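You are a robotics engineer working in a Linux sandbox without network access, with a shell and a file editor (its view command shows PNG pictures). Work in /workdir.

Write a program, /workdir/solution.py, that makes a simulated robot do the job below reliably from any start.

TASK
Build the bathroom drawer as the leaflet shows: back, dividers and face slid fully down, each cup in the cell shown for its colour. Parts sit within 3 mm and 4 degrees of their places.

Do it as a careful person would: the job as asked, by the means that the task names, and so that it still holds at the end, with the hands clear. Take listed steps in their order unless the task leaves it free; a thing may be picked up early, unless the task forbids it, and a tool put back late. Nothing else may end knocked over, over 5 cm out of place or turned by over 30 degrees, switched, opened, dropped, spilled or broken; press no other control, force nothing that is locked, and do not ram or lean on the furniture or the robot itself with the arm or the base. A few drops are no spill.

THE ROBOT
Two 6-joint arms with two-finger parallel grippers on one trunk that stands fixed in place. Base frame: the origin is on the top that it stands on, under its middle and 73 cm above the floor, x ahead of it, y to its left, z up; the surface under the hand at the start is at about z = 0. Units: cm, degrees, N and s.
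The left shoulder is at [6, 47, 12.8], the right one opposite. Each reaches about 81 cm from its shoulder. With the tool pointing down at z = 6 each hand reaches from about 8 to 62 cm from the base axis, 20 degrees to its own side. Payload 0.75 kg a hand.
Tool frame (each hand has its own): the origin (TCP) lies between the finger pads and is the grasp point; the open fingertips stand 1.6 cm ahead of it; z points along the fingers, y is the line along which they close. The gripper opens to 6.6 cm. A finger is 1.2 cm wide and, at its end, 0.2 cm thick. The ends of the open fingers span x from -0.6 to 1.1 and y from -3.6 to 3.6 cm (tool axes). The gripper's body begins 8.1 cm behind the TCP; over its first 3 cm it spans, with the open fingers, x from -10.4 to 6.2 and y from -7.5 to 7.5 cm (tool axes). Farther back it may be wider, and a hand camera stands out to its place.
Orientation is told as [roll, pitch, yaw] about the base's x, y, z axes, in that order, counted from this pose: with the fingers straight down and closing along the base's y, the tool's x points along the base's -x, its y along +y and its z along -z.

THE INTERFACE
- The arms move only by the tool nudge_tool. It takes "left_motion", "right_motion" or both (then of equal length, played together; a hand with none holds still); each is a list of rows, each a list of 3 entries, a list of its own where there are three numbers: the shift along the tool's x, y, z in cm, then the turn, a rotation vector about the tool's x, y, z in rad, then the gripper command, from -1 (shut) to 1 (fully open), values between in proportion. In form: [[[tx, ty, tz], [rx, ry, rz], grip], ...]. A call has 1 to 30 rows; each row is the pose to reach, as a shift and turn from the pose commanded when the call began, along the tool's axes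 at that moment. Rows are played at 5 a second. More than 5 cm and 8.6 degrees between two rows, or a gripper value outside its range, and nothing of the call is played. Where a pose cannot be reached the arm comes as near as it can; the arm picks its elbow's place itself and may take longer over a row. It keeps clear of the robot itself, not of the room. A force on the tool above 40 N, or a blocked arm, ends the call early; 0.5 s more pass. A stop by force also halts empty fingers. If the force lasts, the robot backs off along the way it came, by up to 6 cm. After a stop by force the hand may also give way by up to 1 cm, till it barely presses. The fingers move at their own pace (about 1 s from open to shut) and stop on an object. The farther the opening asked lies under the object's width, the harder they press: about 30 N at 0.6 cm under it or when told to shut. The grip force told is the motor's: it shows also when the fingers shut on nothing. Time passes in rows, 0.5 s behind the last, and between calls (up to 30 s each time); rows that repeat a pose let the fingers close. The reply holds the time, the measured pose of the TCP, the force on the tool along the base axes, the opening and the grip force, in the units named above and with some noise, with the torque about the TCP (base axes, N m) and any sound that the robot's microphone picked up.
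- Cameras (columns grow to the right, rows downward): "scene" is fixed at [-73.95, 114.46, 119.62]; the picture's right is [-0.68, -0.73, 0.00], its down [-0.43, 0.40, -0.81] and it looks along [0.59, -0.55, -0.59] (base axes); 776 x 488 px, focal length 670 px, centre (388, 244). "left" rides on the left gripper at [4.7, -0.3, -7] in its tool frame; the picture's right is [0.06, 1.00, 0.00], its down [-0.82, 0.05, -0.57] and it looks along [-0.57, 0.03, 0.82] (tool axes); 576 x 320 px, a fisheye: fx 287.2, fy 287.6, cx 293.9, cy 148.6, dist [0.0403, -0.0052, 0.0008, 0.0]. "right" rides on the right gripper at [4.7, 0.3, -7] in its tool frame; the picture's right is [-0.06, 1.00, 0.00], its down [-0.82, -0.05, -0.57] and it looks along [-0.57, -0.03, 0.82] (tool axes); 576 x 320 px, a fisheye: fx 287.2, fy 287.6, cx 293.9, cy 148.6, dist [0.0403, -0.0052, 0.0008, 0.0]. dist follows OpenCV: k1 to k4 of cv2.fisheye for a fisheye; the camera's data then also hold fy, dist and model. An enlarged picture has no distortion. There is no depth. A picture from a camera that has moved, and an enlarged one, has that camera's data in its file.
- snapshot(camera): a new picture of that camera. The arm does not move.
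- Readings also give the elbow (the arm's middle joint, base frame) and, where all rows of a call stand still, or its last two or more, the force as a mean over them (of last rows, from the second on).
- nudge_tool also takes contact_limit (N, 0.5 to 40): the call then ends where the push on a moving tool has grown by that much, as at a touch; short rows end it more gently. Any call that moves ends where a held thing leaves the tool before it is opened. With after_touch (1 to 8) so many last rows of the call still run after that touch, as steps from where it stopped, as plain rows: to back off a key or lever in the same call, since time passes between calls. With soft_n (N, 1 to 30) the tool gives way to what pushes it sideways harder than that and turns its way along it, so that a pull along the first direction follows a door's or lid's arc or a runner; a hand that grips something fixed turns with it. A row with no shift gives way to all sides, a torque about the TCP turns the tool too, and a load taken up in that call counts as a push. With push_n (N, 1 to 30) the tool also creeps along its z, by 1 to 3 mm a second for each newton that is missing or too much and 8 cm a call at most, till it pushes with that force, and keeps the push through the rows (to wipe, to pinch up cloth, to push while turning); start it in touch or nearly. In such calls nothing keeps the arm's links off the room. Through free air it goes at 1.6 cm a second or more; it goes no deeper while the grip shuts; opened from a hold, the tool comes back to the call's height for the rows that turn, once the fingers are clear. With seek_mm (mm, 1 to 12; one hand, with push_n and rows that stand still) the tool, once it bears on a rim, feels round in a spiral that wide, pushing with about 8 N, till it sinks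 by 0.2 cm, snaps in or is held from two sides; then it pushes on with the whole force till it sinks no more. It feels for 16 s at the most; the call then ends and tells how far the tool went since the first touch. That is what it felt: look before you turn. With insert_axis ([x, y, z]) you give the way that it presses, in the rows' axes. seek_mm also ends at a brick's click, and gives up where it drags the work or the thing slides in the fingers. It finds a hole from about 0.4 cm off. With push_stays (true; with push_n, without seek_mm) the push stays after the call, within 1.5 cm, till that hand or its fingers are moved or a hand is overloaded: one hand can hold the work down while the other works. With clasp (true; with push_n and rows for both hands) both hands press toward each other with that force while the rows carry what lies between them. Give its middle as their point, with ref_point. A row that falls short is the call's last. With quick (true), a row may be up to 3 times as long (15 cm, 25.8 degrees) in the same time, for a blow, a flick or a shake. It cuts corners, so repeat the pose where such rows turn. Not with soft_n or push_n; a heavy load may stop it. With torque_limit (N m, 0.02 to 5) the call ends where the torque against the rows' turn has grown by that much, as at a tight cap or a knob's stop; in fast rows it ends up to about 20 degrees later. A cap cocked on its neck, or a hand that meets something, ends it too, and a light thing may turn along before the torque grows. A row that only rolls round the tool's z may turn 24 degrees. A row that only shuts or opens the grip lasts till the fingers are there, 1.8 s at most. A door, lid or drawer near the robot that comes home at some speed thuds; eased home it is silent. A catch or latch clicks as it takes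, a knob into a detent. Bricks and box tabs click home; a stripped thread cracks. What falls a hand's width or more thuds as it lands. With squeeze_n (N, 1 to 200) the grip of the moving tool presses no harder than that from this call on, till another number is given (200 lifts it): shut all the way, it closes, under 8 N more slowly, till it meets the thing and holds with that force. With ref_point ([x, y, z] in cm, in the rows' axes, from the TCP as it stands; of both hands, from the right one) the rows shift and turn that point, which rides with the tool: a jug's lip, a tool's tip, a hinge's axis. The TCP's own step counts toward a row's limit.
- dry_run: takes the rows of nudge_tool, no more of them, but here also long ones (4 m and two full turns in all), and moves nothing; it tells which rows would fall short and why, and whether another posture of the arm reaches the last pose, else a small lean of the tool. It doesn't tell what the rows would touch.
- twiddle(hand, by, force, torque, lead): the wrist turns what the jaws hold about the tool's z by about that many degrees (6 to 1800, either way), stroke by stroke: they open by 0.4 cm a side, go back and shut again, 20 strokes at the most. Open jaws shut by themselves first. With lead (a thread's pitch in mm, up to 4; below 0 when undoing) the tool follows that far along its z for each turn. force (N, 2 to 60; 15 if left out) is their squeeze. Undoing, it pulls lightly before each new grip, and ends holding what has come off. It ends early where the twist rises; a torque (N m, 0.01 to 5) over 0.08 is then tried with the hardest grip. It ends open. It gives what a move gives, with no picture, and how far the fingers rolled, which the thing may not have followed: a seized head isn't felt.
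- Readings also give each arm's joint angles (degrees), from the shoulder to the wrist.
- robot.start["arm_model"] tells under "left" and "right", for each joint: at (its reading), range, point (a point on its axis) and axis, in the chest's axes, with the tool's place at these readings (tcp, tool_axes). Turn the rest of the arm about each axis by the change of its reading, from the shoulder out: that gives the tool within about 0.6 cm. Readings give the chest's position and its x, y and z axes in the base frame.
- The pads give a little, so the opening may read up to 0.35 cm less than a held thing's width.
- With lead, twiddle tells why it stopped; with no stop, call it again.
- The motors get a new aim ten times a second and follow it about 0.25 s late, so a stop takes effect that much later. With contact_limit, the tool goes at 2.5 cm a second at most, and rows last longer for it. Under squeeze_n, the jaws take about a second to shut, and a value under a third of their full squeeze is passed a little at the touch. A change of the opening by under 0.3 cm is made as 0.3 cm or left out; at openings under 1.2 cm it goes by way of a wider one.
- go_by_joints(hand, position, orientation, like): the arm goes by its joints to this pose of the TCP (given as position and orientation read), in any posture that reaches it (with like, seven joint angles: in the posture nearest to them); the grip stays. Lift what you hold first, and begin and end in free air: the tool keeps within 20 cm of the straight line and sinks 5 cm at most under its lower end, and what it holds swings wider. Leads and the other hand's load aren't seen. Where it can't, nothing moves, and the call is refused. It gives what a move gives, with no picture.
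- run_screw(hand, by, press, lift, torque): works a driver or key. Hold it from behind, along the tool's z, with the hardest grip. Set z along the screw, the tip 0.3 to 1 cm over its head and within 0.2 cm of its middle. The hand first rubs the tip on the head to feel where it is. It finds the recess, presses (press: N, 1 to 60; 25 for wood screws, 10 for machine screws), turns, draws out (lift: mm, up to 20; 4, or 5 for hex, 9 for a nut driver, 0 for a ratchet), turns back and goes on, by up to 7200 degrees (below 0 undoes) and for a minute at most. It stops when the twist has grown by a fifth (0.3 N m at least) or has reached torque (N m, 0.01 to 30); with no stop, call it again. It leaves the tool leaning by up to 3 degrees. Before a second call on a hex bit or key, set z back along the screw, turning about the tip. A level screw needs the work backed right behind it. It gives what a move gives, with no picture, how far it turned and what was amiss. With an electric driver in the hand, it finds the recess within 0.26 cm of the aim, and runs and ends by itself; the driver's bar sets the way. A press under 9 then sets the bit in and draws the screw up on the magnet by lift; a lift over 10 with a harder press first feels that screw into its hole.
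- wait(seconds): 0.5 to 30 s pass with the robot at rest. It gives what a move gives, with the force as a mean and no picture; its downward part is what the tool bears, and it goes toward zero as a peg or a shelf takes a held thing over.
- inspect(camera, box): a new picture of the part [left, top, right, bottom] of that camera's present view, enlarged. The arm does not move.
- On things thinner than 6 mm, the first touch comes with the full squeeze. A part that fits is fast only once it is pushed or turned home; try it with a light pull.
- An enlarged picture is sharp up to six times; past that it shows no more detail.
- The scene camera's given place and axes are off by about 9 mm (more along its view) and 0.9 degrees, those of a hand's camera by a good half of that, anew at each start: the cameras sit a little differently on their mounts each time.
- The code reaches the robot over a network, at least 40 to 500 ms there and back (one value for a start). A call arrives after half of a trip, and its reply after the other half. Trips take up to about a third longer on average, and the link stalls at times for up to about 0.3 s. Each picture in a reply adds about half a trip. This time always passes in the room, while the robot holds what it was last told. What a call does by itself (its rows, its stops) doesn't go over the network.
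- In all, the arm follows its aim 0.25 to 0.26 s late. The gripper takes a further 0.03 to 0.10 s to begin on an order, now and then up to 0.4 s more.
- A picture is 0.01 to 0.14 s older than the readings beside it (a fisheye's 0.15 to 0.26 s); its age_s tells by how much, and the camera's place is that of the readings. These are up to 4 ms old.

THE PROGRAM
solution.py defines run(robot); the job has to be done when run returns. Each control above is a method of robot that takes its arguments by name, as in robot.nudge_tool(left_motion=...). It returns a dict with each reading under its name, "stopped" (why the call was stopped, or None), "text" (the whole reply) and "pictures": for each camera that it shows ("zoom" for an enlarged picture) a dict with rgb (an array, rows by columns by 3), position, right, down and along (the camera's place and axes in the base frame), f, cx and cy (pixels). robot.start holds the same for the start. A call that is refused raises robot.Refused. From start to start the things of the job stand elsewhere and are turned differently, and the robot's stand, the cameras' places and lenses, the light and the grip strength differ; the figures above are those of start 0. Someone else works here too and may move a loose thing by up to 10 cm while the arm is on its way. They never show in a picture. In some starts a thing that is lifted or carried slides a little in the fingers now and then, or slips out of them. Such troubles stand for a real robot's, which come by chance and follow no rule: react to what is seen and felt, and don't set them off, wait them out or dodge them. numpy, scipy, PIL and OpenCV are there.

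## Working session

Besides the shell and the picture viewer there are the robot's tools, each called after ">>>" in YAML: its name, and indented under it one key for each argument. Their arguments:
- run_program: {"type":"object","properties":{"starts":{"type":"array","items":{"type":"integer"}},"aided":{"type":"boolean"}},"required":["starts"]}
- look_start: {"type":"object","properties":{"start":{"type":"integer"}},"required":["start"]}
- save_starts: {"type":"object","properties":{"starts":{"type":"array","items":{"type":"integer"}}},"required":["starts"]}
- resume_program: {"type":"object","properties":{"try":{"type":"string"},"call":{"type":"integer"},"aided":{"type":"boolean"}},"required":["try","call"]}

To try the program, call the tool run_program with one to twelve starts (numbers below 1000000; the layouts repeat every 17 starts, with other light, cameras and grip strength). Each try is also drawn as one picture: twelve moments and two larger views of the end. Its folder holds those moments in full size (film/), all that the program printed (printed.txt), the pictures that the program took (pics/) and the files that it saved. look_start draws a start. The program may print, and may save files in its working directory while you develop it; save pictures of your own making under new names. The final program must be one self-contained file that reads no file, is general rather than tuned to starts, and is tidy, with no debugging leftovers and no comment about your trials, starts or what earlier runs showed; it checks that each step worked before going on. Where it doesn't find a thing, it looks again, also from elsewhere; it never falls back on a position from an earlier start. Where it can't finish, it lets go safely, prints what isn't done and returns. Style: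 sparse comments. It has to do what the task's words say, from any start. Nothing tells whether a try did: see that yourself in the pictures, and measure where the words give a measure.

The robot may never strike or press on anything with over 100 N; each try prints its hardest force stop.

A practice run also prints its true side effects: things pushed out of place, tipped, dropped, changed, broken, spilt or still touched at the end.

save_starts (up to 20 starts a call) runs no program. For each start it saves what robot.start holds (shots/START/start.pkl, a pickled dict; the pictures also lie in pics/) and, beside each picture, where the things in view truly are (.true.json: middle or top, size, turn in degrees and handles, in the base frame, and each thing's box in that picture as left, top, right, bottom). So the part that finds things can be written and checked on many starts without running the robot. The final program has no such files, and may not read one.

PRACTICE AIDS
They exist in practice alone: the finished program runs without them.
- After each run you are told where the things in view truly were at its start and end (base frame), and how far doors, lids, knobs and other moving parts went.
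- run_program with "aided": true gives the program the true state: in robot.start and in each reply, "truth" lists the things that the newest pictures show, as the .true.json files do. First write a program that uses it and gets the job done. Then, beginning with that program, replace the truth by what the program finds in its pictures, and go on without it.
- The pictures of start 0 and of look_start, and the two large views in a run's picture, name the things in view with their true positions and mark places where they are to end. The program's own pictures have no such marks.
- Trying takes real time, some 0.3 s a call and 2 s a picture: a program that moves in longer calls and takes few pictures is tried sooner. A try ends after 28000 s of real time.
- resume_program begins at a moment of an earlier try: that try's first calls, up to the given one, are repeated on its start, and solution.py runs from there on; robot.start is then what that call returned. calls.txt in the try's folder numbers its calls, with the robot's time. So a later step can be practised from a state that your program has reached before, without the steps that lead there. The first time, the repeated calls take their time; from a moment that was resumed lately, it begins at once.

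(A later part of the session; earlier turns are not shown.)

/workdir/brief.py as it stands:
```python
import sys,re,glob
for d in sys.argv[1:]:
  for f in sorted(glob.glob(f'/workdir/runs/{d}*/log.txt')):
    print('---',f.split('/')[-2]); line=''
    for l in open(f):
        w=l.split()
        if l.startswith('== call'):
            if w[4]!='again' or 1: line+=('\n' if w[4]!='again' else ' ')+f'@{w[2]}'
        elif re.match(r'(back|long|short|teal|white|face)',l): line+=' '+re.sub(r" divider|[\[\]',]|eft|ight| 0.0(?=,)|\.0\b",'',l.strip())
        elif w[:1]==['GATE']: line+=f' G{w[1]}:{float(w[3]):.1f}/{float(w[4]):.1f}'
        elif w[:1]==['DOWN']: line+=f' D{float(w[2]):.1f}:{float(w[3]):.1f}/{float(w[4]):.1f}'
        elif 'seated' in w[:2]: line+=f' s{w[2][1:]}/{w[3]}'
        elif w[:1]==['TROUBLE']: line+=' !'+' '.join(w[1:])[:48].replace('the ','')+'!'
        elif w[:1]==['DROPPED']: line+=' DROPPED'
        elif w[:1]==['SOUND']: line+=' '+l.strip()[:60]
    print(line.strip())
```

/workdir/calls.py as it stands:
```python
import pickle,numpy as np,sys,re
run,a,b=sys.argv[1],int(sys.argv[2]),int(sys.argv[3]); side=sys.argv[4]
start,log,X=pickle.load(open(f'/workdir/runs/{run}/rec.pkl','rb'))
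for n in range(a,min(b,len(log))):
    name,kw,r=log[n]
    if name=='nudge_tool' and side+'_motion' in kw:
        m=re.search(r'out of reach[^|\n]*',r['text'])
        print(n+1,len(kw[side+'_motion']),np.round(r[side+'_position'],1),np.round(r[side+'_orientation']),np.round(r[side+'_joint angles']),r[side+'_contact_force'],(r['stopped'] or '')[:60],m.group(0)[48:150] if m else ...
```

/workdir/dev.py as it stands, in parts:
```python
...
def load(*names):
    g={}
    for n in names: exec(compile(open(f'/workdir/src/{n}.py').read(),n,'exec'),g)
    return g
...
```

```bash
cd /workdir && cat src/b_vision.py; cat exp/t4.py; cat exp/dry.py
```

```text
# ---------------------------------------------------------------- edge models and pictures

class Body:
    """Solid boxes and the edges to look for; rounded edges count only where they are the outline."""

    def __init__(self, boxes, edges, spacing=0.5, outline=(), solid=None):
        self.boxes = np.sort(np.array(boxes, float).reshape(-1, 2, 3), axis=1)
        self.solid = self.boxes if solid is None else np.sort(np.array(solid, float), axis=1)
        edges = list(edges) + [o[:2] for o in outline]
        self.edges = np.array(edges, float).reshape(-1, 2, 3)
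        points, along, index = [], [], []
        for k, (a, b) in enumerate(self.edges):
            length = np.linalg.norm(b - a)
            n = max(1, int(round(length / (spacing if length > 3 else 0.3))))
            points.append(a + np.outer((np.arange(n) + 0.5) / n, b - a))
            along.append(np.tile((b - a) / length, (n, 1)))
            index.append(np.full(n, k))
        self.points, self.along, self.index = np.vstack(points), np.vstack(along), np.concatenate(index)
        sides = np.zeros((len(self.edges), 2, 3))
        sides[len(sides) - len(outline):] = np.reshape([o[2:] for o in outline], (-1, 2, 3))
        self.sides = sides[self.index]
        self.enough = (0.18 if len(outline) else 0.3) * len(self.points)
        self.low, self.high = self.solid[:, 0].min(0), self.solid[:, 1].max(0)
        self.middle = (self.low + self.high) / 2
        self.corners = np.array(list(itertools.product(*zip(self.low, self.high))))


def box_edges(low, high):
    corners = list(itertools.product(*zip(low, high)))
    return [(a, b) for a, b in itertools.combinations(corners, 2)
            if sum(u != v for u, v in zip(a, b)) == 1]


def hidden_by(boxes, T, points, eye, shrink=0.03):
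    Ti = inv(T)
    P, E = apply(Ti, points), apply(Ti, eye)
    d = P - E
    d = np.where(np.abs(d) < 1e-9, 1e-9, d)[:, None, :]
    t0, t1 = (boxes[None, :, 0] + shrink - E) / d, (boxes[None, :, 1] - shrink - E) / d
    near, far = np.minimum(t0, t1).max(2), np.maximum(t0, t1).min(2)
    return ((near < far) & (near < 1) & (far > 0)).any(1)


def camera_pose(picture):
    u, _, vt = np.linalg.svd(np.column_stack([picture["right"], picture["down"], picture["along"]]))
    return pose(picture["position"], u @ vt)


class View:
    """An undistorted picture with its camera's pose as read."""

    def __init__(self, picture):
        self.rgb = np.ascontiguousarray(picture["rgb"], np.uint8)
        self.f, self.c = float(picture["f"]), np.array([picture["cx"], picture["cy"]], float) - 0.5
        self.read = camera_pose(picture)
        self.T = self.read.copy()
        self.size = np.array(self.rgb.shape[1::-1])
        self.blocked = np.zeros(self.rgb.shape[:2], bool)
        log = np.log(self.rgb.astype(np.float32) + 14)
        mix = np.array([[0.3, 0.5, 0.2], [1.1, -1.1, 0], [0.4, 0.4, -0.8]], np.float32)
        self.feature = cv2.GaussianBlur(log @ mix.T, (0, 0), 0.8)
        self.explained, self.maps, self.others = self.blocked.copy(), {}, []

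    def pixels(self, C):
        return self.f * C[..., :2] / np.maximum(C[..., 2:], 1e-3) + self.c

    def project(self, P):
        return self.pixels(apply(inv(self.T), P))

    def rays(self, uv):
        d = (np.asarray(uv, float) - self.c) / self.f
        d = np.concatenate([d, np.ones(d.shape[:-1] + (1,))], -1) @ self.T[:3, :3].T
        return d / np.linalg.norm(d, axis=-1, keepdims=True)

    def on_level(self, uv, z):
        d = self.rays(uv)
        return self.T[:3, 3] + d * ((z - self.T[2, 3]) / np.minimum(d[..., 2:], -1e-3))

    def shows(self, uv, border=3):
        ok = ((uv > border) & (uv < self.size - 1 - border)).all(-1)
        ij = np.where(ok[..., None], uv, 0).astype(int)
        return ok & ~self.blocked[ij[..., 1], ij[..., 0]]

    def colours(self, uv, image=None):
        uv = np.asarray(uv, np.float32).reshape(-1, 1, 2)
        image = self.rgb if image is None else image
        return cv2.remap(image, uv, None, cv2.INTER_LINEAR, borderMode=cv2.BORDER_REPLICATE)[:, 0]

    def edge_maps(self, blur):
        """Edge strength by direction, saturated and spread over about `blur` pixels."""
        if blur not in self.maps:
            smooth = cv2.GaussianBlur(self.feature, (0, 0), 0.7)
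            gx, gy = (cv2.Sobel(smooth, cv2.CV_32F, a, 1 - a, scale=1 / 8) for a in (1, 0))
            xx, yy, xy = (gx * gx).sum(2), (gy * gy).sum(2), (gx * gy).sum(2)
            strength = (xx + yy) / (xx + yy + 0.03 ** 2) * 255
            strength[self.blocked | self.explained] = 0
            angle = (deg(0.5 * np.arctan2(2 * xy, xx - yy)) % 180).astype(np.uint8)
            kernel = cv2.getStructuringElement(cv2.MORPH_ELLIPSE, (2 * int(blur) + 1,) * 2)
            maps = []
            for k in range(12):
                near = np.exp(-(wrap(np.arange(256) + 0.5 - 15 * k, 180) / 14) ** 2).astype(np.float32)
                m = cv2.GaussianBlur(strength * cv2.LUT(angle, near), (0, 0), 1.0).astype(np.uint8)
                maps.append(cv2.GaussianBlur(cv2.dilate(m, kernel), (0, 0), 0.6 * blur))
            self.maps[blur] = np.array(maps)
        return self.maps[blur]

    def edge_scores(self, P, D, poses, blur):
        """Edge support of sample points for each of many poses in the camera's frame."""
        maps, poses = self.edge_maps(blur), np.asarray(poses, np.float32)
        P, D, scores = P.astype(np.float32), D.astype(np.float32), []
        for part in np.array_split(poses, max(1, len(poses) * len(P) // 200000)):
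            Rt = part[:, :3, :3].transpose(0, 2, 1)
            C, A = P @ Rt + part[:, None, :3, 3], D @ Rt
            uv = self.pixels(C)
            t = A[..., :2] * C[..., 2:] - C[..., :2] * A[..., 2:]
            bins = np.rint(np.arctan2(t[..., 0], -t[..., 1]) * (12 / np.pi)).astype(int) % 12
            ok = ((uv >= 0) & (uv < self.size - 1)).all(-1) & (C[..., 2] > 1)
            ij = np.where(ok[..., None], uv + 0.5, 0).astype(int)
            scores.append((maps[bins, ij[..., 1], ij[..., 0]] * ok).mean(1) / 255)
        return np.concatenate(scores)

    def nearest_edges(self, uv, normal, reach):
        """Offsets along the normals to the most plausible edges, and their weights."""
        n = int(reach) + 2
        steps = np.arange(-n, n + 1, dtype=np.float32)
        tangent = normal[:, ::-1] * [-1, 1]
        profile = 0
        for side in (-2.0, 0.0, 2.0):
            grid = (uv + side * tangent)[:, None] + steps[None, :, None] * normal[:, None]
            profile = profile + cv2.remap(self.feature, grid.astype(np.float32), None, cv2.INTER_LINEAR,
                                          borderMode=cv2.BORDER_REPLICATE) / 3
        g = np.linalg.norm(profile[:, 2:] - profile[:, :-2], axis=2) / 2
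        left, mid, right = g[:, :-2], g[:, 1:-1], g[:, 2:]
        offset = steps[2:-2] + 0.5 * (left - right) / np.minimum(left - 2 * mid + right, -1e-9)
        merit = mid ** 2 / (mid ** 2 + 0.03 ** 2) * ((mid >= left) & (mid > right) & (mid > 0.011))
        best = np.argmax(merit * np.exp(-np.minimum(np.abs(offset) / (0.8 * reach), 9) ** 2), 1)
        rows = np.arange(len(uv))
        weight = merit[rows, best]
        return np.where(weight > 0, offset[rows, best], 0), weight


class Thing:
    def __init__(self, body, T, name=""):
        self.body, self.T, self.name = body, T, name
        self.goal = self.colour = None

    @property
    def middle(self):
        return apply(self.T, self.body.middle)


def visible_samples(view, thing, others=()):
    P = apply(thing.T, thing.body.points)
    C = apply(inv(view.T), P)
    facing = (thing.body.sides * (apply(inv(thing.T), view.T[:3, 3]) - thing.body.points)[:, None]).sum(2)
    keep = np.flatnonzero((C[:, 2] > 2) & view.shows(view.pixels(C)) & (facing.prod(1) <= 0))
    for other in [thing] + [o for o in others if o is not thing] + view.others:
        if len(keep):
            keep = keep[~hidden_by(other.body.boxes, other.T, P[keep], view.T[:3, 3])]
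    return keep


def edge_lines(view, thing, keep):
    """Pixels and normals of edge samples, how fully they show, their world points and the pixels' gradients by those."""
    P = apply(thing.T, thing.body.points[keep])
    C = apply(inv(view.T), P)
    A = thing.body.along[keep] @ (view.T[:3, :3].T @ thing.T[:3, :3]).T
    t = A[:, :2] * C[:, 2:] - C[:, :2] * A[:, 2:]
    length = np.linalg.norm(t, axis=1, keepdims=True) + 1e-9
    normal = t[:, ::-1] * [-1, 1] / length
    G = np.column_stack([normal, -(normal * C[:, :2]).sum(1) / C[:, 2]]) * (view.f / C[:, 2:])
    return view.pixels(C), normal, np.clip(length[:, 0] / C[:, 2] / 0.4, 0, 1), P, G @ view.T[:3, :3].T


def match_edges(view, thing, keep, reach):
    uv, normal, shown, P, G = edge_lines(view, thing, keep)
    offset, weight = view.nearest_edges(uv, normal, reach)
    return offset, weight * shown, P, G


def crowding(body, keep):
    return np.sqrt(1 + np.bincount(body.index[keep])[body.index[keep]] / 8)


def vagueness(view, thing, others):
    """How far off, in cm, a thing's corners may be when fitted in this view."""
    keep = visible_samples(view, thing, others)
    H = np.eye(6) * 2.0
    if len(keep) >= 3:
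        _, _, shown, P, G = edge_lines(view, thing, keep)
        J = np.hstack([G, np.cross(P - thing.middle, G) / np.linalg.norm(thing.body.high - thing.body.middle)])
        H += J.T @ (J * (shown / crowding(thing.body, keep))[:, None])
    return math.sqrt(np.trace(inv(H)))


class Free:
    """A pose that a fit may change, with how far it is thought to be off (cm, degrees)."""

    def __init__(self, owners, pivot, shift, turn, axes=None):
        self.owners = owners if isinstance(owners, list) else [owners]
        self.pivot = np.array(pivot, float)
        self.sigma = np.concatenate([np.broadcast_to(shift, 3), rad(np.broadcast_to(turn, 3))])
        self.axes = np.eye(3) if axes is None else axes
        self.moved = np.zeros(6)

    def motion(self, step):
        R = rot(self.axes @ step[3:])
        return pose(self.pivot + self.axes @ step[:3] - R @ self.pivot, R)

    def move(self, step):
        M = self.motion(step)
        for owner in self.owners:
            owner.T = M @ owner.T
        self.pivot = self.pivot + self.axes @ step[:3]
        self.moved = self.moved + step


def refine(pairs, frees, others=(), reaches=(10, 6, 4, 2.5, 2.5)):
    """Fit the free poses to the edges of (view, thing) pairs; returns their covariance."""
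    n = 6 * len(frees)
    prior = np.concatenate([1 / f.sigma ** 2 for f in frees])
    H = np.diag(prior)
    for reach in reaches:
        rows, offsets, weights = [np.zeros((0, n))], [np.zeros(0)], [np.zeros(0)]
        for view, thing in pairs:
            keep = visible_samples(view, thing, others)
            if len(keep) < 3:
                continue
            offset, weight, P, G = match_edges(view, thing, keep, reach)
            J = np.zeros((len(keep), n))
            for k, free in enumerate(frees):
                sign = any(o is thing for o in free.owners) - any(o is view for o in free.owners)
                J[:, 6 * k:6 * k + 6] = sign * np.hstack([G @ free.axes, np.cross(P - free.pivot, G) @ free.axes])
            rows.append(J), offsets.append(offset), weights.append(weight / crowding(thing.body, keep))
        J, r, w = np.vstack(rows), np.concatenate(offsets), np.concatenate(weights)
        moved = np.concatenate([f.moved for f in frees])
        step = np.zeros(n)
        for scale in (0.6 * reach, 0.35 * reach, 0.25 * reach, 0.25 * reach):
            k = w / (1 + ((r - J @ step) / scale) ** 2) ** 2 / max(0.7, 0.2 * reach) ** 2
            H = J.T @ (J * k[:, None]) + np.diag(prior)
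            step = np.linalg.solve(H, J.T @ (k * r) - prior * moved)
        for k, free in enumerate(frees):
            free.move(step[6 * k:6 * k + 6])
    return inv(H)


def support(view, thing, others=()):
    """Share of the thing's visible edge samples that lie on an edge, and their number."""
    keep = visible_samples(view, thing, others)
    if len(keep) < 3:
        return 0.0, 0
    offset, weight, _, _ = match_edges(view, thing, keep, 2.5)
    return float(np.mean(np.sqrt(weight) * np.exp(-(offset / 1.3) ** 2))), len(keep)


def motions(free, steps):
    R = Rotation.from_rotvec(steps[:, 3:] @ free.axes.T).as_matrix()
    M = np.tile(np.eye(4), (len(steps), 1, 1))
    M[:, :3, :3], M[:, :3, 3] = R, free.pivot + steps[:, :3] @ free.axes.T - R @ free.pivot
    return M


def search(pairs, free, others=(), blur=5, count=4000, tries=4):
    """Find a pose that may be far off: score random guesses, improve the best, keep the one that fits."""
    rng = np.random.default_rng(1)
    samples = []
    for view, thing in pairs:
        keep = visible_samples(view, thing, others)
        if len(keep) >= 3:
            samples.append((view, thing, keep))
    total = sum(len(keep) for _, _, keep in samples)
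    if not total:
        return 0.0
    samples = [(v, t, keep[::1 + total // 220]) for v, t, keep in samples]

    def score(steps, spread):
        M, result = motions(free, steps), 0
        for view, thing, keep in samples:
            between = inv(M) if any(o is view for o in free.owners) else M
            result = result + len(keep) * view.edge_scores(
                thing.body.points[keep], thing.body.along[keep], inv(view.T) @ between @ thing.T, spread)
        return result / sum(len(s[2]) for s in samples) - 0.002 * ((steps / free.sigma) ** 2).sum(1)

    steps = rng.normal(size=(count, 6)) * free.sigma
    steps[0] = 0
    steps = steps[np.argsort(-score(steps, blur))[:12]]
    for width, spread in ((0.3, blur), (0.2, blur), (0.12, blur), (0.08, 2), (0.05, 2)):
        cloud = steps[:, None] + rng.normal(size=(len(steps), 50, 6)) * free.sigma * width
        cloud[:, 0] = steps
        scores = score(cloud.reshape(-1, 6), spread).reshape(len(steps), -1)
        steps = cloud[np.arange(len(steps)), scores.argmax(1)]
    start = [o.T for o in free.owners], free.pivot, free.moved
    results = []
    for step in [np.zeros(6), *steps[np.argsort(-scores.max(1))[:tries]]]:
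        free.move(step)
        refine(pairs, [free], others, (7, 5, 3.5, 2.5))
        shares = np.array([support(v, t, others) for v, t in pairs])
        fit = shares[:, 0] @ shares[:, 1] / max(shares[:, 1].sum(), 0.7 * total)
        results.append((fit - 0.002 * ((free.moved / free.sigma) ** 2).sum(),
                        ([o.T for o in free.owners], free.pivot, free.moved)))
        restore(free, start)
    fit, best = max(results, key=lambda r: r[0])
    restore(free, best)
    return float(fit)


def restore(free, state):
    for owner, T in zip(free.owners, state[0]):
        owner.T = T
    free.pivot, free.moved = state[1:]


def explain(view, things):
    """Leaves the edges of known things out of later searches in this picture."""
    mask = np.zeros(view.blocked.shape, np.uint8)
    for thing in things:
        keep = visible_samples(view, thing, things)
        P, D = apply(thing.T, thing.body.points[keep]), 0.3 * thing.body.along[keep] @ thing.T[:3, :3].T
        ends = np.stack([view.project(P - D), view.project(P + D)], 1)
        cv2.polylines(mask, list(np.rint(ends).astype(np.int32)), False, 1, 5)
    view.explained, view.maps = mask > 0, {}


def sweep(views, body, rests, spots, blur=6, samples=70):
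    """Edge evidence for a body in each resting pose (rows) with its middle over each spot (columns)."""
    total, weight = np.zeros((2, len(rests), len(spots)))
    tiles = np.unique(np.floor(spots[:, :2] / 14), axis=0, return_inverse=True)[1].ravel()
    for tile in np.unique(tiles):
        here = np.flatnonzero(tiles == tile)
        for k, rest in enumerate(rests):
            poses = np.tile(rest, (len(here), 1, 1))
            poses[:, :3, 3] += spots[here]
            middles = apply(rest, body.middle) + spots[here]
            for view in views:
                seen = view.shows(view.project(middles), 15)
                if not seen.any():
                    continue
                keep = visible_samples(view, Thing(body, shifted(rest, spots[here[seen]].mean(0))))
                if len(keep) < 20:
                    continue
                keep = keep[np.linspace(0, len(keep) - 1, samples).astype(int)]
                total[k, here[seen]] += view.edge_scores(body.points[keep], body.along[keep],
                                                         inv(view.T) @ poses[seen], blur)
                weight[k, here[seen]] += 1
    return total / (weight + 0.4)


def resting(body, R):
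    """The body turned by R, lying on z = 0 with its middle over the origin."""
    corners = np.array([c for box in body.solid for c in itertools.product(*zip(*box))]) @ R.T
    return pose([*-(R @ body.middle)[:2], -corners[:, 2].min()], R)


def grid(xs, ys, step):
    return np.array([(x, y, 0) for x in np.arange(*xs, step) for y in np.arange(*ys, step)], float)


def fit_of(views, thing, others):
    shares = np.array([(0, 0)] + [support(view, thing, others) for view in views])
    return float(shares[:, 0] @ shares[:, 1] / max(shares[:, 1].sum(), thing.body.enough))
import sys; sys.path[:0]=['/workdir']
from dev import *
g=allsrc(); globals().update({k:v for k,v in g.items() if not k.startswith('__')})
FA=pickle.load(open('exp/faces.pkl','rb'))
def layout(st):
    class R: start=pickle.load(open(f'shots/{st}/start.pkl','rb'))
    s=Scene(R); s.unseen=[]
    tr=json.load(open(f'shots/{st}/pics/000_scene.true.json'))['things']
    b=[o for o in tr if 'board' in o['name']]; b=b[0] if b else dict(centre=[31.5,4],yaw=-90)
    s.board=Thing(BOARD,pose([*b['centre'][:2],0],rz(b['yaw']+90)),'board')
    s.things=[s.board]+[Thing(body,s.board.T@pose([x,y,1.2]),n) for n,body,(x,y) in RACKS]
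    if st in FA: s.things[-1].T=s.board.T@FA[st]
    for o in tr:
        c=np.array(o['centre'])
        if 'shell' in o['name']: s.shell=Thing(SHELL,pose([c[0],c[1],1.2],rz(o['yaw']))@pose([0,-10.05,0]),'shell'); s.things.append(s.shell)
        if 'leaflet' in o['name']: s.things.append(Thing(LEAFLET,pose([47.27,c[1],.33],ry(-60)@rz(-90)),'leaflet'))
        if 'cup' in o['name']:
            R=rz(o['yaw'])@ry(o['tilt'] if o['tilt']>45 else 0); s.things.append(Thing(CUP,pose(c-R@CUP.middle,R),'cup'))
    return s
def desc(arm,g,body):
    d=g.T[:3,2]; return f"{arm.side[0]}({g.T[0,3]:.0f},{g.T[2,3]:.0f};{deg(np.arccos(-d[2])):.0f}{'s%d'%g.skew if g.skew else ''})"
if __name__=='__main__':
  print({k:len(grips_of(b)) for k,b in dict(L=LONG,S=SHORT,B=BACK,F=FACE,C=CUP).items()})
  for st in [int(a) for a in sys.argv[1:]] or range(17):
    s=layout(st); t0=time.time()
    goals=[Goal('B',BACK,(0,19.2,.6),(0,180),6.4)]+[Goal('L',LONG,(0,y,.6),(0,180),6.4) for y in LONG_ROWS]+[Goal('S',SHORT,(x,9.975,.6),(90,270),6.4) for x in (-6.05,0,6.05)]
    goals+=[Goal('C',CUP,cell_middle(*c),(0,90,180,270),6.4) for c in((0,0),(3,2),(0,2),(3,0))]+[Goal('F',FACE,(0,0,0),(0,),7)]
    done=[]; line=f'{st}:'
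    for goal in goals:
        thing=[t for t in s.things if t.body is goal.body and t not in done][0]
        room=Room([s.stands]+[t for t in s.things if t is not thing])
        P={(a,gr):picking(a,gr,thing,room) for a in s.arms for gr in grips_of(goal.body)}
        Q={(a,gr):placing(a,gr,goal,s.shell,room)[0] for a in s.arms for gr in grips_of(goal.body)}
        k=min(P,key=lambda k:P[k]+Q[k]); c=P[k]+Q[k]; txt=desc(*k,goal.body)
        if c>4:
            c2,steps=best_chain(goal.body,[(v,*k) for k,v in P.items() if v<99],[(v,*k) for k,v in Q.items() if v<99],room)
            if steps and c2<c: c=c2; txt='>'.join(desc(a,gr,goal.body) for a,gr,_ in steps)
        if c>99: txt=f'NONE(p{min(P.values()):.0f},q{min(Q.values()):.0f})'
        line+=f' {goal.name}{c:.0f}'+(':'+txt if c>2.5 else '')
        thing.T=s.shell.T@goal.poses[0]; done.append(thing)
    print(line,f'{time.time()-t0:.0f}s')

def run(robot):
    import pickle
    s=Scene(robot); arm=s.left; s.unseen=[]
    rng=np.random.default_rng(0); out=[]
    s.go(arm, arm.linkage.ik(pose([30,42,22],DOWN)),1)
    T0=arm.given.fk(arm.aim)
    while len(out)<500:
        q=np.array([rng.uniform(-40,80),rng.uniform(-50,50),rng.uniform(95,160),rng.uniform(-110,110),rng.uniform(20,120),rng.uniform(-170,170)])
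        e,w,T=arm.given.links(q); hb=moved_balls(T,hand_balls(6.6))
        c=Room([lump(s.stands.body.solid[1:])]).clearance(hb)
        if c>7 or c<-1 or (hb[:,2]-hb[:,3]).min()<0: continue
        n=24; rows=[]
        for k in range(1,n+1):
            D=inv(T0)@arm.given.fk(arm.aim+(q-arm.aim)*k/n); rows.append([D[:3,3].tolist(),rotvec(D[:3,:3]).tolist(),1])
        try: r=robot.dry_run(left_motion=rows); out.append((arm.aim.copy(),q,r['text']))
        except robot.Refused as e: out.append((arm.aim.copy(),q,'REFUSED'+str(e)))
    pickle.dump(out,open('dry.pkl','wb'))
```

```bash
cd /workdir && python brief.py 018_start37 | cut -c1-330; python brief.py 018_start44 | cut -c1-330
```

```text
--- 018_start37
@50
@70 back 0 (r 0 5.5 0) G6.4:5.4/6.2 G6.4:5.7/5.9 G5.8:5.0/5.0 D0.0:0.1/0.2 s.83/0.04
@128 long 0.4 (r -1.6 3.6 0) G6.4:5.7/5.8 G5.8:5.0/5.1 D0.0:0.1/0.4 s.83/0.08
@176 long 0.4 (r -1.6 3.6 0) G6.4:5.7/5.7 G5.8:5.0/5.0 D0.0:-0.0/0.2 s.84/0.01
@223 short 0.2 (l 0 3.6 0) G6.4:5.8/5.8 G2.2:1.4/1.4 D0.0:0.2/0.4 s.94/0.07
@276 short 0.8 (l 0 3.6 12) G6.4:5.8/5.8 G2.2:1.4/1.6 D0.0:0.1/0.2 s.62/-0.09
@329 short 0 (l 0 3.6 0) G6.4:5.6/5.7 G2.2:1.4/1.4 D0.0:0.1/0.1 s.97/0.08
@388 teal cup 1.9 (l 0.5 5.8 24) G4.5:3.8/3.8 D0.9:0.2/0.3 s.60/0.12
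@430 teal cup 0.9 (l 0 6 0) G4.5:3.7/3.7 D0.6:-0.0/0.0 s.56/-0.10
@472 white cup 0.9 (l 0 6 0) G4.5:3.7/3.7 D0.3:0.3/0.4 s.53/-0.00
@514 white cup 2.7 (l -0.5 5.8 24) !cup is not where it was! @522 !left arm was stopped: it fell short! @524 !left arm was stopped: stopped in row 12 (lef! @527 white cup 6.6 (l -0.6 1.6 110) (r 0 6 0) !left arm was stopped: it fell short! @538 white cup 8.1 (l -0.9 5.6 48) !left arm was stopped: it fell short! @546 white cup 12
--- 018_start44
@51
@73 back 5.3 (r -4 5.5 36) G6.4:5.7/6.0 G5.8:4.9/5.4 D0.0:0.3/0.3 s.76/0.06
@136 long 1.6 (r -1.6 3.6 24) G6.4:5.5/6.2 G6.4:5.7/6.0 G5.8:4.7/5.5 G5.8:4.7/5.3 D0.0:0.1/0.1 s.87/0.03
@231 long 1 (r 1.6 3.6 12) G6.4:5.8/5.9 G5.8:4.9/5.0 D0.0:0.3/0.3 s.86/0.02
@293 short 0.5 (l 0 3.6 12) G6.4:6.0/6.0 G2.2:1.5/1.6 D0.0:0.0/0.1 s.83/0.08
@349 short 0 (l 0 3.6 0) G6.4:5.7/5.7 G2.2:1.3/1.4 D0.0:0.2/0.2 s.87/0.07
@402 short 7.4 (l -6.5 3.6 50) (r 0 3.6 12) G6.4:5.9/5.9 G2.2:1.4/1.5 D0.0:0.4/0.5 s.75/0.09
@497 teal cup 1.5 (l 0.2 5.9 12) G4.5:3.7/3.8 D0.6:0.1/0.2 s.65/-0.11
@539 teal cup 0.9 (l 0 6 0) G4.5:3.7/3.8 D1.2:0.2/0.3 s.68/0.01
@582 white cup 1.6 (l 0.2 5.9 12) G4.5:3.5/3.5 D0.9:0.2/0.2 s.67/-0.06
@638 white cup 4.6 (l -0.9 5.6 48) !left arm was stopped: stopped in row 5 (left! @644 !left arm was stopped: stopped in row 6 (left! @647 !left arm was stopped: stopped in row 12 (lef! @650 !left arm was stopped: stopped in row 5 (left! @653 !left arm was stopped: stopped in row 13 (lef! @656 !left arm was stopped: stopped in r
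```

```bash
cd /workdir && sed -n '/call 514/,$p' runs/018_start37/log.txt | cut -c1-260 | grep -v settle | head -70; echo; sed -n '/call 638/,$p' runs/018_start44/log.txt | cut -c1-260 | grep -v settle | head -50
```

```text
== call 514 t=1294.3 white cup
  #82 refit cup 0.90 0.61 0.38 0.45 0.45 0.35
  cup white -0.05 [19.  38.8  2.6]
white cup 2.7 [('left', [-0.5, 0.0, 5.8], 24)] 
  #83 refit cup 0.43
  TROUBLE the cup is not where it was
== call 522 t=1315.7 again
  TROUBLE the left arm was stopped: it fell short
== call 524 t=1319.4 again
  STOP 526 nudge_tool stopped in row 12 (left hand): the arm was blocked (forearm on something outside); the commanded pose is now the measured one
  TROUBLE the left arm was stopped: stopped in row 12 (left hand): the arm was blocked (forearm on something outside); the commanded pose is now the measured one
== call 527 t=1331.4 again
  #84 refit cup 0.95 0.58 0.45 0.45 0.51 0.60
  cup white -0.1 [19.  38.8  2.6]
white cup 6.6 [('left', [-0.6, 0.0, 1.6], 110), ('right', [0.0, 0.0, 6.0], 0)] 
  #85 refit cup 0.78
  TROUBLE the left arm was stopped: it fell short
== call 538 t=1353.1 again
  #86 refit cup 0.92 0.59 0.47 0.49 0.37 0.44
  cup white -0.08 [18.9 38.9  2.6]
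white cup 8.1 [('left', [-0.9, 0.0, 5.6], 48)] 
  TROUBLE the left arm was stopped: it fell short
== call 546 t=1378.0 again
  #87 refit cup 0.91 0.59 0.42 0.45 0.41 0.39
  cup white -0.05 [19.  38.9  2.6]
white cup 12.8 [('left', [-0.4, 0.0, 1.4], 135), ('right', [0.0, 0.0, 6.0], 0)] 
  #88 refit cup 0.70
  TROUBLE the left arm was stopped: it fell short
== call 559 t=1408.4 again
  #89 refit cup 0.89 0.53 0.41 0.47 0.39 0.50
  cup white -0.07 [19.  38.9  2.6]
white cup 13.8 [('left', [-0.6, 0.0, 1.8], 90), ('right', [0.0, 0.0, 6.5], 0)] 
  TROUBLE the left arm was stopped: it fell short
== call 566 t=1428.1 again
  #90 refit cup 0.89 0.60 0.57 0.45 0.61 0.41
  cup white -0.08 [19.  38.9  2.6]
white cup 16.7 [('left', [-0.6, 0.0, 1.8], 90), ('right', [0.0, 0.0, 6.5], 0)] 
  TROUBLE the left arm was stopped: it fell short
== call 572 t=1441.9 again
  #91 refit cup 0.91 0.56 0.44 0.43 0.45 0.46
  cup white -0.09 [18.9 38.9  2.6]
white cup 18.1 [('left', [-0.5, 0.0, 5.8], 24)] 
  TROUBLE the left arm was stopped: it fell short
== call 578 t=1457.4 again
  #92 refit cup 0.87 0.57 0.42 0.51 0.49 0.40
  cup white -0.09 [19.  38.9  2.6]
white cup 21.0 [('left', [-0.6, 0.0, 4.4], 110), ('right', [0.0, 0.0, 6.0], 0)] 
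  #93 refit cup 0.75
  TROUBLE the left arm was stopped: it fell short
== call 589 t=1481.3 again
  #94 refit cup 0.93 0.51 0.42 0.47 0.51 0.55
  cup white -0.09 [19.  38.9  2.6]
white cup 24.0 [('left', [-0.9, 0.0, 5.6], 48)] 
  TROUBLE the left arm was stopped: it fell short
== call 596 t=1496.8 again
  #95 refit cup 0.91 0.57 0.45 0.47 0.53 0.60
  cup white -0.09 [19.  38.8  2.6]
white cup 25.2 [('left', [-0.6, 0.0, 1.8], 90), ('right', [0.0, 0.0, 6.5], 0)] 
  TROUBLE the left arm was stopped: it fell short
== call 602 t=1512.2 again
Not done: white cup, face (the left arm was stopped: it fell short)
calls 605 pics 157 t 1518.5 real 2728 cpu 406

== call 638 t=1636.4 white cup
  #98 refit cup 0.85 0.54 0.45 0.41 0.59 0.45
  cup white -0.12 [43.1 48.7  2.6]
white cup 4.6 [('left', [-0.9, 0.0, 5.6], 48)] 
  STOP 643 nudge_tool stopped in row 5 (left hand): the force on the tool passed its limit at 46 N (the readings are from after the stop); the commanded pose is now the measured one
  TROUBLE the left arm was stopped: stopped in row 5 (left hand): the force on the tool passed its limit at 46 N (the readings are from after the stop); the commanded pose is now the measured one
== call 644 t=1657.5 again
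  STOP 646 nudge_tool stopped in row 6 (left hand): the force on the tool passed its limit at 47 N (the readings are from after the stop); the commanded pose is now the measured one
  TROUBLE the left arm was stopped: stopped in row 6 (left hand): the force on the tool passed its limit at 47 N (the readings are from after the stop); the commanded pose is now the measured one
== call 647 t=1662.5 again
  STOP 649 nudge_tool stopped in row 12 (left hand): the force on the tool passed its limit at 46 N (the readings are from after the stop); the commanded pose is now the measured one
  TROUBLE the left arm was stopped: stopped in row 12 (left hand): the force on the tool passed its limit at 46 N (the readings are from after the stop); the commanded pose is now the measured one
== call 650 t=1668.5 again
  STOP 652 nudge_tool stopped in row 5 (left hand): the force on the tool passed its limit at 40 N (the readings are from after the stop); the commanded pose is now the measured one
  TROUBLE the left arm was stopped: stopped in row 5 (left hand): the force on the tool passed its limit at 40 N (the readings are from after the stop); the commanded pose is now the measured one
== call 653 t=1673.2 again
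  STOP 655 nudge_tool stopped in row 13 (left hand): the arm was blocked (hand on something outside); the commanded pose is now the measured one
  TROUBLE the left arm was stopped: stopped in row 13 (left hand): the arm was blocked (hand on something outside); the commanded pose is now the measured one
== call 656 t=1679.7 again
  STOP 658 nudge_tool stopped in row 7 (left hand): the arm was blocked (hand on something outside); the commanded pose is now the measured one
  TROUBLE the left arm was stopped: stopped in row 7 (left hand): the arm was blocked (hand on something outside); the commanded pose is now the measured one
== call 659 t=1684.9 again
  STOP 661 nudge_tool stopped in row 6 (left hand): the force on the tool passed its limit at 40 N (the readings are from after the stop); the commanded pose is now the measured one
  TROUBLE the left arm was stopped: stopped in row 6 (left hand): the force on the tool passed its limit at 40 N (the readings are from after the stop); the commanded pose is now the measured one
== call 662 t=1689.9 again
  STOP 664 nudge_tool stopped in row 5 (left hand): the force on the tool passed its limit at 51 N (the readings are from after the stop); the commanded pose is now the measured one
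  TROUBLE the left arm was stopped: stopped in row 5 (left hand): the force on the tool passed its limit at 51 N (the readings are from after the stop); the commanded pose is now the measured one
== call 665 t=1694.7 again
  #99 refit cup 0.93 0.56 0.45 0.45 0.41 0.39
  cup white -0.09 [43.  48.6  2.5]
white cup 4.6 [('left', [-0.9, 0.0, 5.6], 48)] 
  STOP 670 nudge_tool stopped in row 6 (left hand): the force on the tool passed its limit at 44 N (the readings are from after the stop); the commanded pose is now the measured one
  TROUBLE the left arm was stopped: stopped in row 6 (left hand): the force on the tool passed its limit at 44 N (the readings are from after the stop); the commanded pose is now the measured one
== call 671 t=1704.3 again
  #100 refit cup 0.87 0.61 0.38 0.59 0.50 0.42
  cup white -0.07 [43.1 48.6  2.6]
white cup 4.6 [('left', [-0.9, 0.0, 5.6], 48)] 
  #101 refit cup 0.88
  STOP 680 nudge_tool stopped in row 4 (left hand): the arm was blocked; the commanded pose is now the measured one
  TROUBLE the left arm was stopped: stopped in row 4 (left hand): the arm was blocked; the commanded pose is now the measured one
== call 681 t=1722.3 again
  #102 refit cup 0.82 0.50 0.45 0.43 0.41 0.43
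  cup white -0.11 [43.  48.7  2.5]
white cup 4.7 [('left', [-0.9, 0.0, 5.6], 48)] 
  STOP 687 nudge_tool stopped in row 18 (left hand): the arm was blocked (hand on something outside); the commanded pose is now the measured one
  TROUBLE the left arm was stopped: stopped in row 18 (left hand): the arm was blocked (hand on something outside); the commanded pose is now the measured one
== call 688 t=1740.9 again
  #103 refit cup 0.82 0.64 0.39 0.42 0.62 0.60
  cup white -0.13 [43.1 48.7  2.5]
white cup 4.7 [('left', [-0.9, 0.0, 5.6], 48)] 
```

```bash
cd /workdir && python - <<'E'
import pickle,collections
o=pickle.load(open([p for p in __import__('glob').glob('runs/*/dry.pkl')][-1],'rb'))
print(len(o))
seen=collections.Counter()
import re
for a,q,t in o:
    k=re.sub(r'[-\d.]+','#',t)[:400]
    seen[k]+=1
for k,v in seen.most_common(8): print(v,k)
print([t for a,q,t in o if 'fall short' in t][0])
E
```

```text
500
388 every row is in reach
10 left hand would fall short: row #, #, # (row #: joint # at its end (# is at the shoulder); short by # cm and # degrees; another posture of the arm reaches the last pose)
8 left hand would fall short: row # (row #: the arm would meet the robot's body; short by # cm and # degrees; no clear posture reaches the last pose from here; it does with the tool turned by [#, #, #] degrees about the base axes)
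8 left hand would fall short: row # (row #: joint # at its end (# is at the shoulder); short by # cm and # degrees; another posture of the arm reaches the last pose)
7 left hand would fall short: row #, #, #, # (row #: the arm would meet the robot's body; short by # cm and # degrees; no clear posture reaches the last pose from here)
7 left hand would fall short: row #, #, #, #, # (row #: joint # at its end (# is at the shoulder); short by # cm and # degrees; another posture of the arm reaches the last pose)
6 left hand would fall short: row #, # (row #: joint # at its end (# is at the shoulder); short by # cm and # degrees; another posture of the arm reaches the last pose)
6 left hand would fall short: row #, #, # (row #: the arm would meet the robot's body; short by # cm and # degrees; no clear posture reaches the last pose from here; it does with the tool turned by [#, #, #] degrees about the base axes)
left hand would fall short: row 24 (row 24: the arm would meet the robot's body; short by 0.4 cm and 5.0 degrees; no clear posture reaches the last pose from here; it does with the tool turned by [-6.0, -13.0, 4.0] degrees about the base axes)
```

```bash
cd /workdir && ls runs/018_start37 | head -20; ls runs/018_start37/film; python calls.py 018_start37 514 560 left | cut -c1-330
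```

```text
calls.txt
ck128.pkl
ck176.pkl
ck223.pkl
ck276.pkl
ck329.pkl
ck388.pkl
ck430.pkl
ck472.pkl
ck50.pkl
ck514.pkl
ck522.pkl
ck524.pkl
ck527.pkl
ck538.pkl
ck546.pkl
ck559.pkl
ck566.pkl
ck572.pkl
ck578.pkl
00_0s.png
01_65s.png
02_95s.png
03_151s.png
04_291s.png
05_362s.png
06_504s.png
07_632s.png
08_877s.png
09_1200s.png
10_1337s.png
11_1519s.png
516 29 [26.7 39.1  8.9] [-51.  23. -70.] [ 11.  17.   0. 112.  11. 104. -51.] [3.3, -1.0, -1.0]  
519 20 [21.1 46.5  6.2] [  -7.  -65. -103.] [ -37.   13.    0.  138.   29.   90. -162.] [1.8, 1.4, -1.9]  
520 2 [21.2 46.5  6.2] [  -7.  -65. -103.] [ -37.   13.    0.  138.   29.   90. -162.] [3.1, 0.4, -0.5]  
524 18 [21.1 46.6  6.6] [-28. -60. -79.] [ -37.   11.    0.  138.   28.   91. -149.] [2.3, 0.8, -2.7]  row 4 (row 4: the arm would meet the robot's body; short by 0.3 cm and 8.0 degrees)
527 13 [25.4 45.1  8. ] [-62. -18. -63.] [-15.  18.   0. 120.  20. 102. -96.] [-0.2, -0.1, -0.4] stopped in row 12 (left hand): the arm was blocked (forearm  
530 11 [22.1 44.6  9.2] [-49.  16. -24.] [-21.  -0.   0. 135.  24.  92. -48.] [2.2, 1.4, -0.8]  
533 30 [19.  36.   9.4] [  9. -19.  62.] [ 55. -18.   0. 138. -13.  77. 123.] [1.8, -1.5, 0.2]  
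534 4 [17.9 35.9  8.8] [  0. -24.  72.] [ 63. -19.   0. 142. -17.  76. 142.] [2.1, -1.9, 0.9]  
535 2 [17.8 35.8  8.8] [  0. -24.  72.] [ 64. -19.   0. 142. -17.  76. 142.] [1.4, -1.2, -0.6]  
538 5 [18.1 36.5  7.2] [  0. -24.  72.] [ 62. -18.   0. 144. -18.  72. 142.] [0.0, -0.4, 2.4]  row 3 (row 3: the arm would meet the robot's body; short by 0.5 cm and 0.0 degrees)
540 6 [17.5 35.4 10.6] [  1. -24.  72.] [ 65. -20.   0. 139. -16.  81. 142.] [0.4, -0.2, -2.1]  
542 30 [22.1 40.1 11.5] [-24.  13. -60.] [ 15. -12.   0. 130.   8.  88. -44.] [-3.7, 0.3, -0.8]  
543 17 [23.1 43.1  9.8] [ -24.  -37. -108.] [  -9.   -2.    0.  131.   19.   91. -131.] [0.1, -0.5, 1.4]  
546 30 [20.6 44.6  8.4] [-15.  39.  43.] [-25. -12.   0. 143.  25.  83.  12.] [2.5, 1.1, -0.6]  row 28 (row 28: the arm would meet the robot's body; short by 0.1 cm and 5.0 degrees)
549 20 [25.6 41.3  9. ] [-54.   2. -70.] [  1.  13.   0. 119.  16. 100. -73.] [-2.6, 0.5, 0.5]  
552 30 [20.6 32.4  8.8] [ 37. -18.  33.] [ 58.   4.   0. 123. -14.  91. 102.] [2.6, -2.1, -0.3]  
553 10 [17.3 33.2  7.5] [ -1. -48.  73.] [ 77.   4.   0. 132. -23.  88. 160.] [0.2, -1.5, -0.8]  
554 2 [17.3 33.2  7.5] [ -1. -48.  73.] [ 77.   4.   0. 132. -23.  88. 160.] [-0.1, -2.9, -0.3]  
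557 5 [18.  35.3  5.3] [ -1. -50.  73.] [ 75.   6.   0. 137. -25.  82. 161.] [-0.2, -0.5, 1.4]  
558 15 [17.9 35.3  5.5] [ -1. -49.  73.] [ 75.   5.   0. 137. -25.  83. 161.] [-0.7, 1.5, -0.2]  
559 8 [18.4 37.   3.7] [ -1. -49.  73.] [ 73.   6.   0. 141. -27.  77. 162.] [0.6, -0.2, 1.3]  row 7 (row 7: the arm would meet the robot's body; short by 0.6 cm and 0.0 degrees)
```

View /workdir/runs/018_start37/film/10_1337s.png

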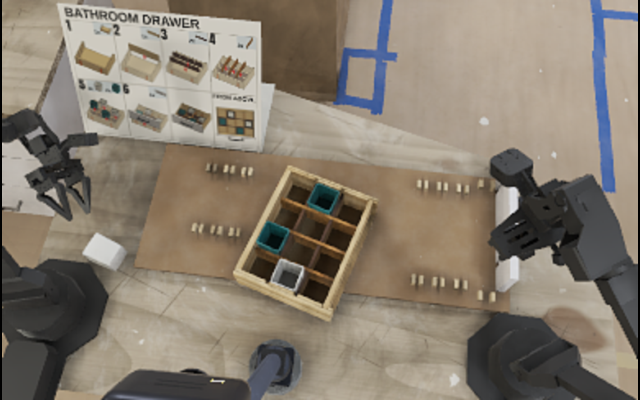

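```bash
cd /workdir && python - <<'E'
import pickle
s=pickle.load(open('shots/3/start.pkl','rb'))
import pprint; pprint.pprint(s['arm_model']['left'])
E
python - <<'E'
import json
for st in (3,4,12,10,6,0,11):
    tr=json.load(open(f'/workdir/shots/{st}/pics/000_scene.true.json'))['things']
    print(st,[(o['name'][:9],[round(c,1) for c in o['centre']],round(o['yaw']),round(o['tilt'])) for o in tr if 'cup' in o['name'] and o['tilt']>10])
E
```

```text
{'at': [39.24, 1.66, 0.0, 85.48, -0.14, 93.96, 39.03],
 'axis': [[0.0, 0.0, -1.0],
          [0.6326, 0.7745, 0.0],
          [0.0, 0.0, 0.0],
          [0.6326, 0.7745, 0.0],
          [-0.7735, 0.6318, -0.0499],
          [0.6325, 0.7746, 0.0025],
          [0.0133, -0.014, 0.9998]],
 'point': [[6.0, 47.0, -4.8],
           [6.0, 47.0, 0.0],
           [6.0, 47.0, 0.0],
           [11.28, 42.68, 29.82],
           [26.75, 30.05, 30.82],
           [34.49, 23.73, 31.31],
           [34.35, 23.88, 20.84]],
 'range': [[-175.0, 175.0],
           [-104.0, 70.0],
           [0.0, 0.0],
           [2.0, 178.0],
           [-175.0, 175.0],
           [-105.0, 126.0],
           [-175.0, 175.0]],
 'slides': [False, False, False, False, False, False, False],
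 'tcp': [34.23, 24.01, 11.34],
 'tool_axes': [[-0.9999, 0.0027, 0.0125],
               [0.0029, 0.9999, 0.014],
               [-0.0125, 0.014, -0.9998]]}
3 [('square cu', [18.4, 38.9, 2.5], -18, 88)]
4 [('square cu', [19.5, 38.4, 2.5], -73, 88)]
12 [('square cu', [18.3, 38.6, 2.5], 73, 88)]
10 [('square cu', [14.1, 12.3, 3.8], -13, 22), ('square cu', [42.8, 48.5, 2.5], 174, 88)]
6 [('square cu', [11.8, 17.1, 2.5], 14, 88)]
0 [('square cu', [24.0, 44.5, 4.0], 149, 18), ('square cu', [11.2, 20.2, 2.5], -177, 88)]
11 [('square cu', [14.3, 10.7, 3.8], -77, 24), ('square cu', [26.3, 48.4, 2.5], -75, 88)]
```

View /workdir/shots/3/pics/000_scene.png

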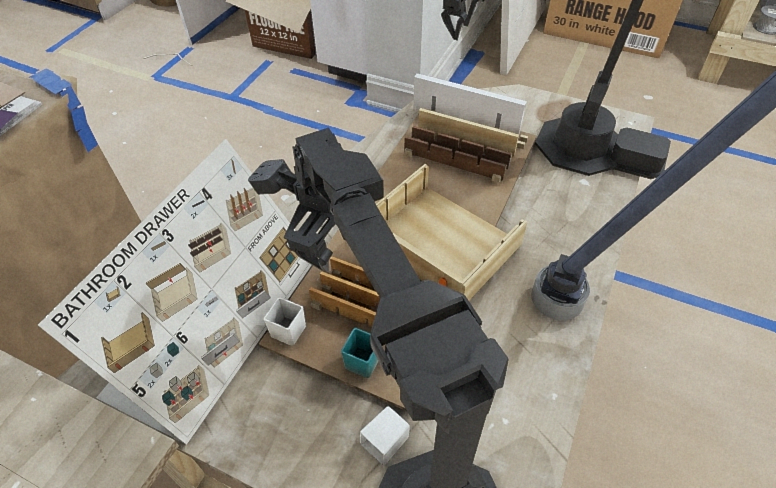

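```bash
cd /workdir && python - <<'E'
import pickle,glob,re
o=pickle.load(open(glob.glob('runs/*/dry.pkl')[-1],'rb'))
L=sorted([t for a,q,t in o if 'short' in t],key=len)
for t in L[-3:]: print(t)
print(set(re.findall(r'row \d+: ([^;]*);',' '.join(L))))
E
grep -h "out of reach" -r runs/018_*/calls.txt | head -3
```

```text
left hand would fall short: row 20, 21, 22, 23, 24 (row 20: the arm would meet the robot's body; short by 0.6 cm and 4.0 degrees; no clear posture reaches the last pose from here; it does with the tool turned by [-10.0, -23.0, 17.0] degrees about the base axes)
left hand would fall short: row 19, 20, 21, 22, 23, 24 (row 19: the arm would meet the robot's body; short by 0.7 cm and 4.0 degrees; no clear posture reaches the last pose from here; it does with the tool turned by [-3.0, -14.0, 5.0] degrees about the base axes)
left hand would fall short: row 18, 19, 20, 21, 22, 23, 24 (row 18: the arm would meet the robot's body; short by 1.0 cm and 6.0 degrees; no clear posture reaches the last pose from here; it does with the tool turned by [-5.0, -10.0, 10.0] degrees about the base axes)
{'joint 6 at its end (1 is at the shoulder)', "the arm would meet the robot's body", 'joint 5 at its end (1 is at the shoulder)', "the arm can't take that pose from this posture"}
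```

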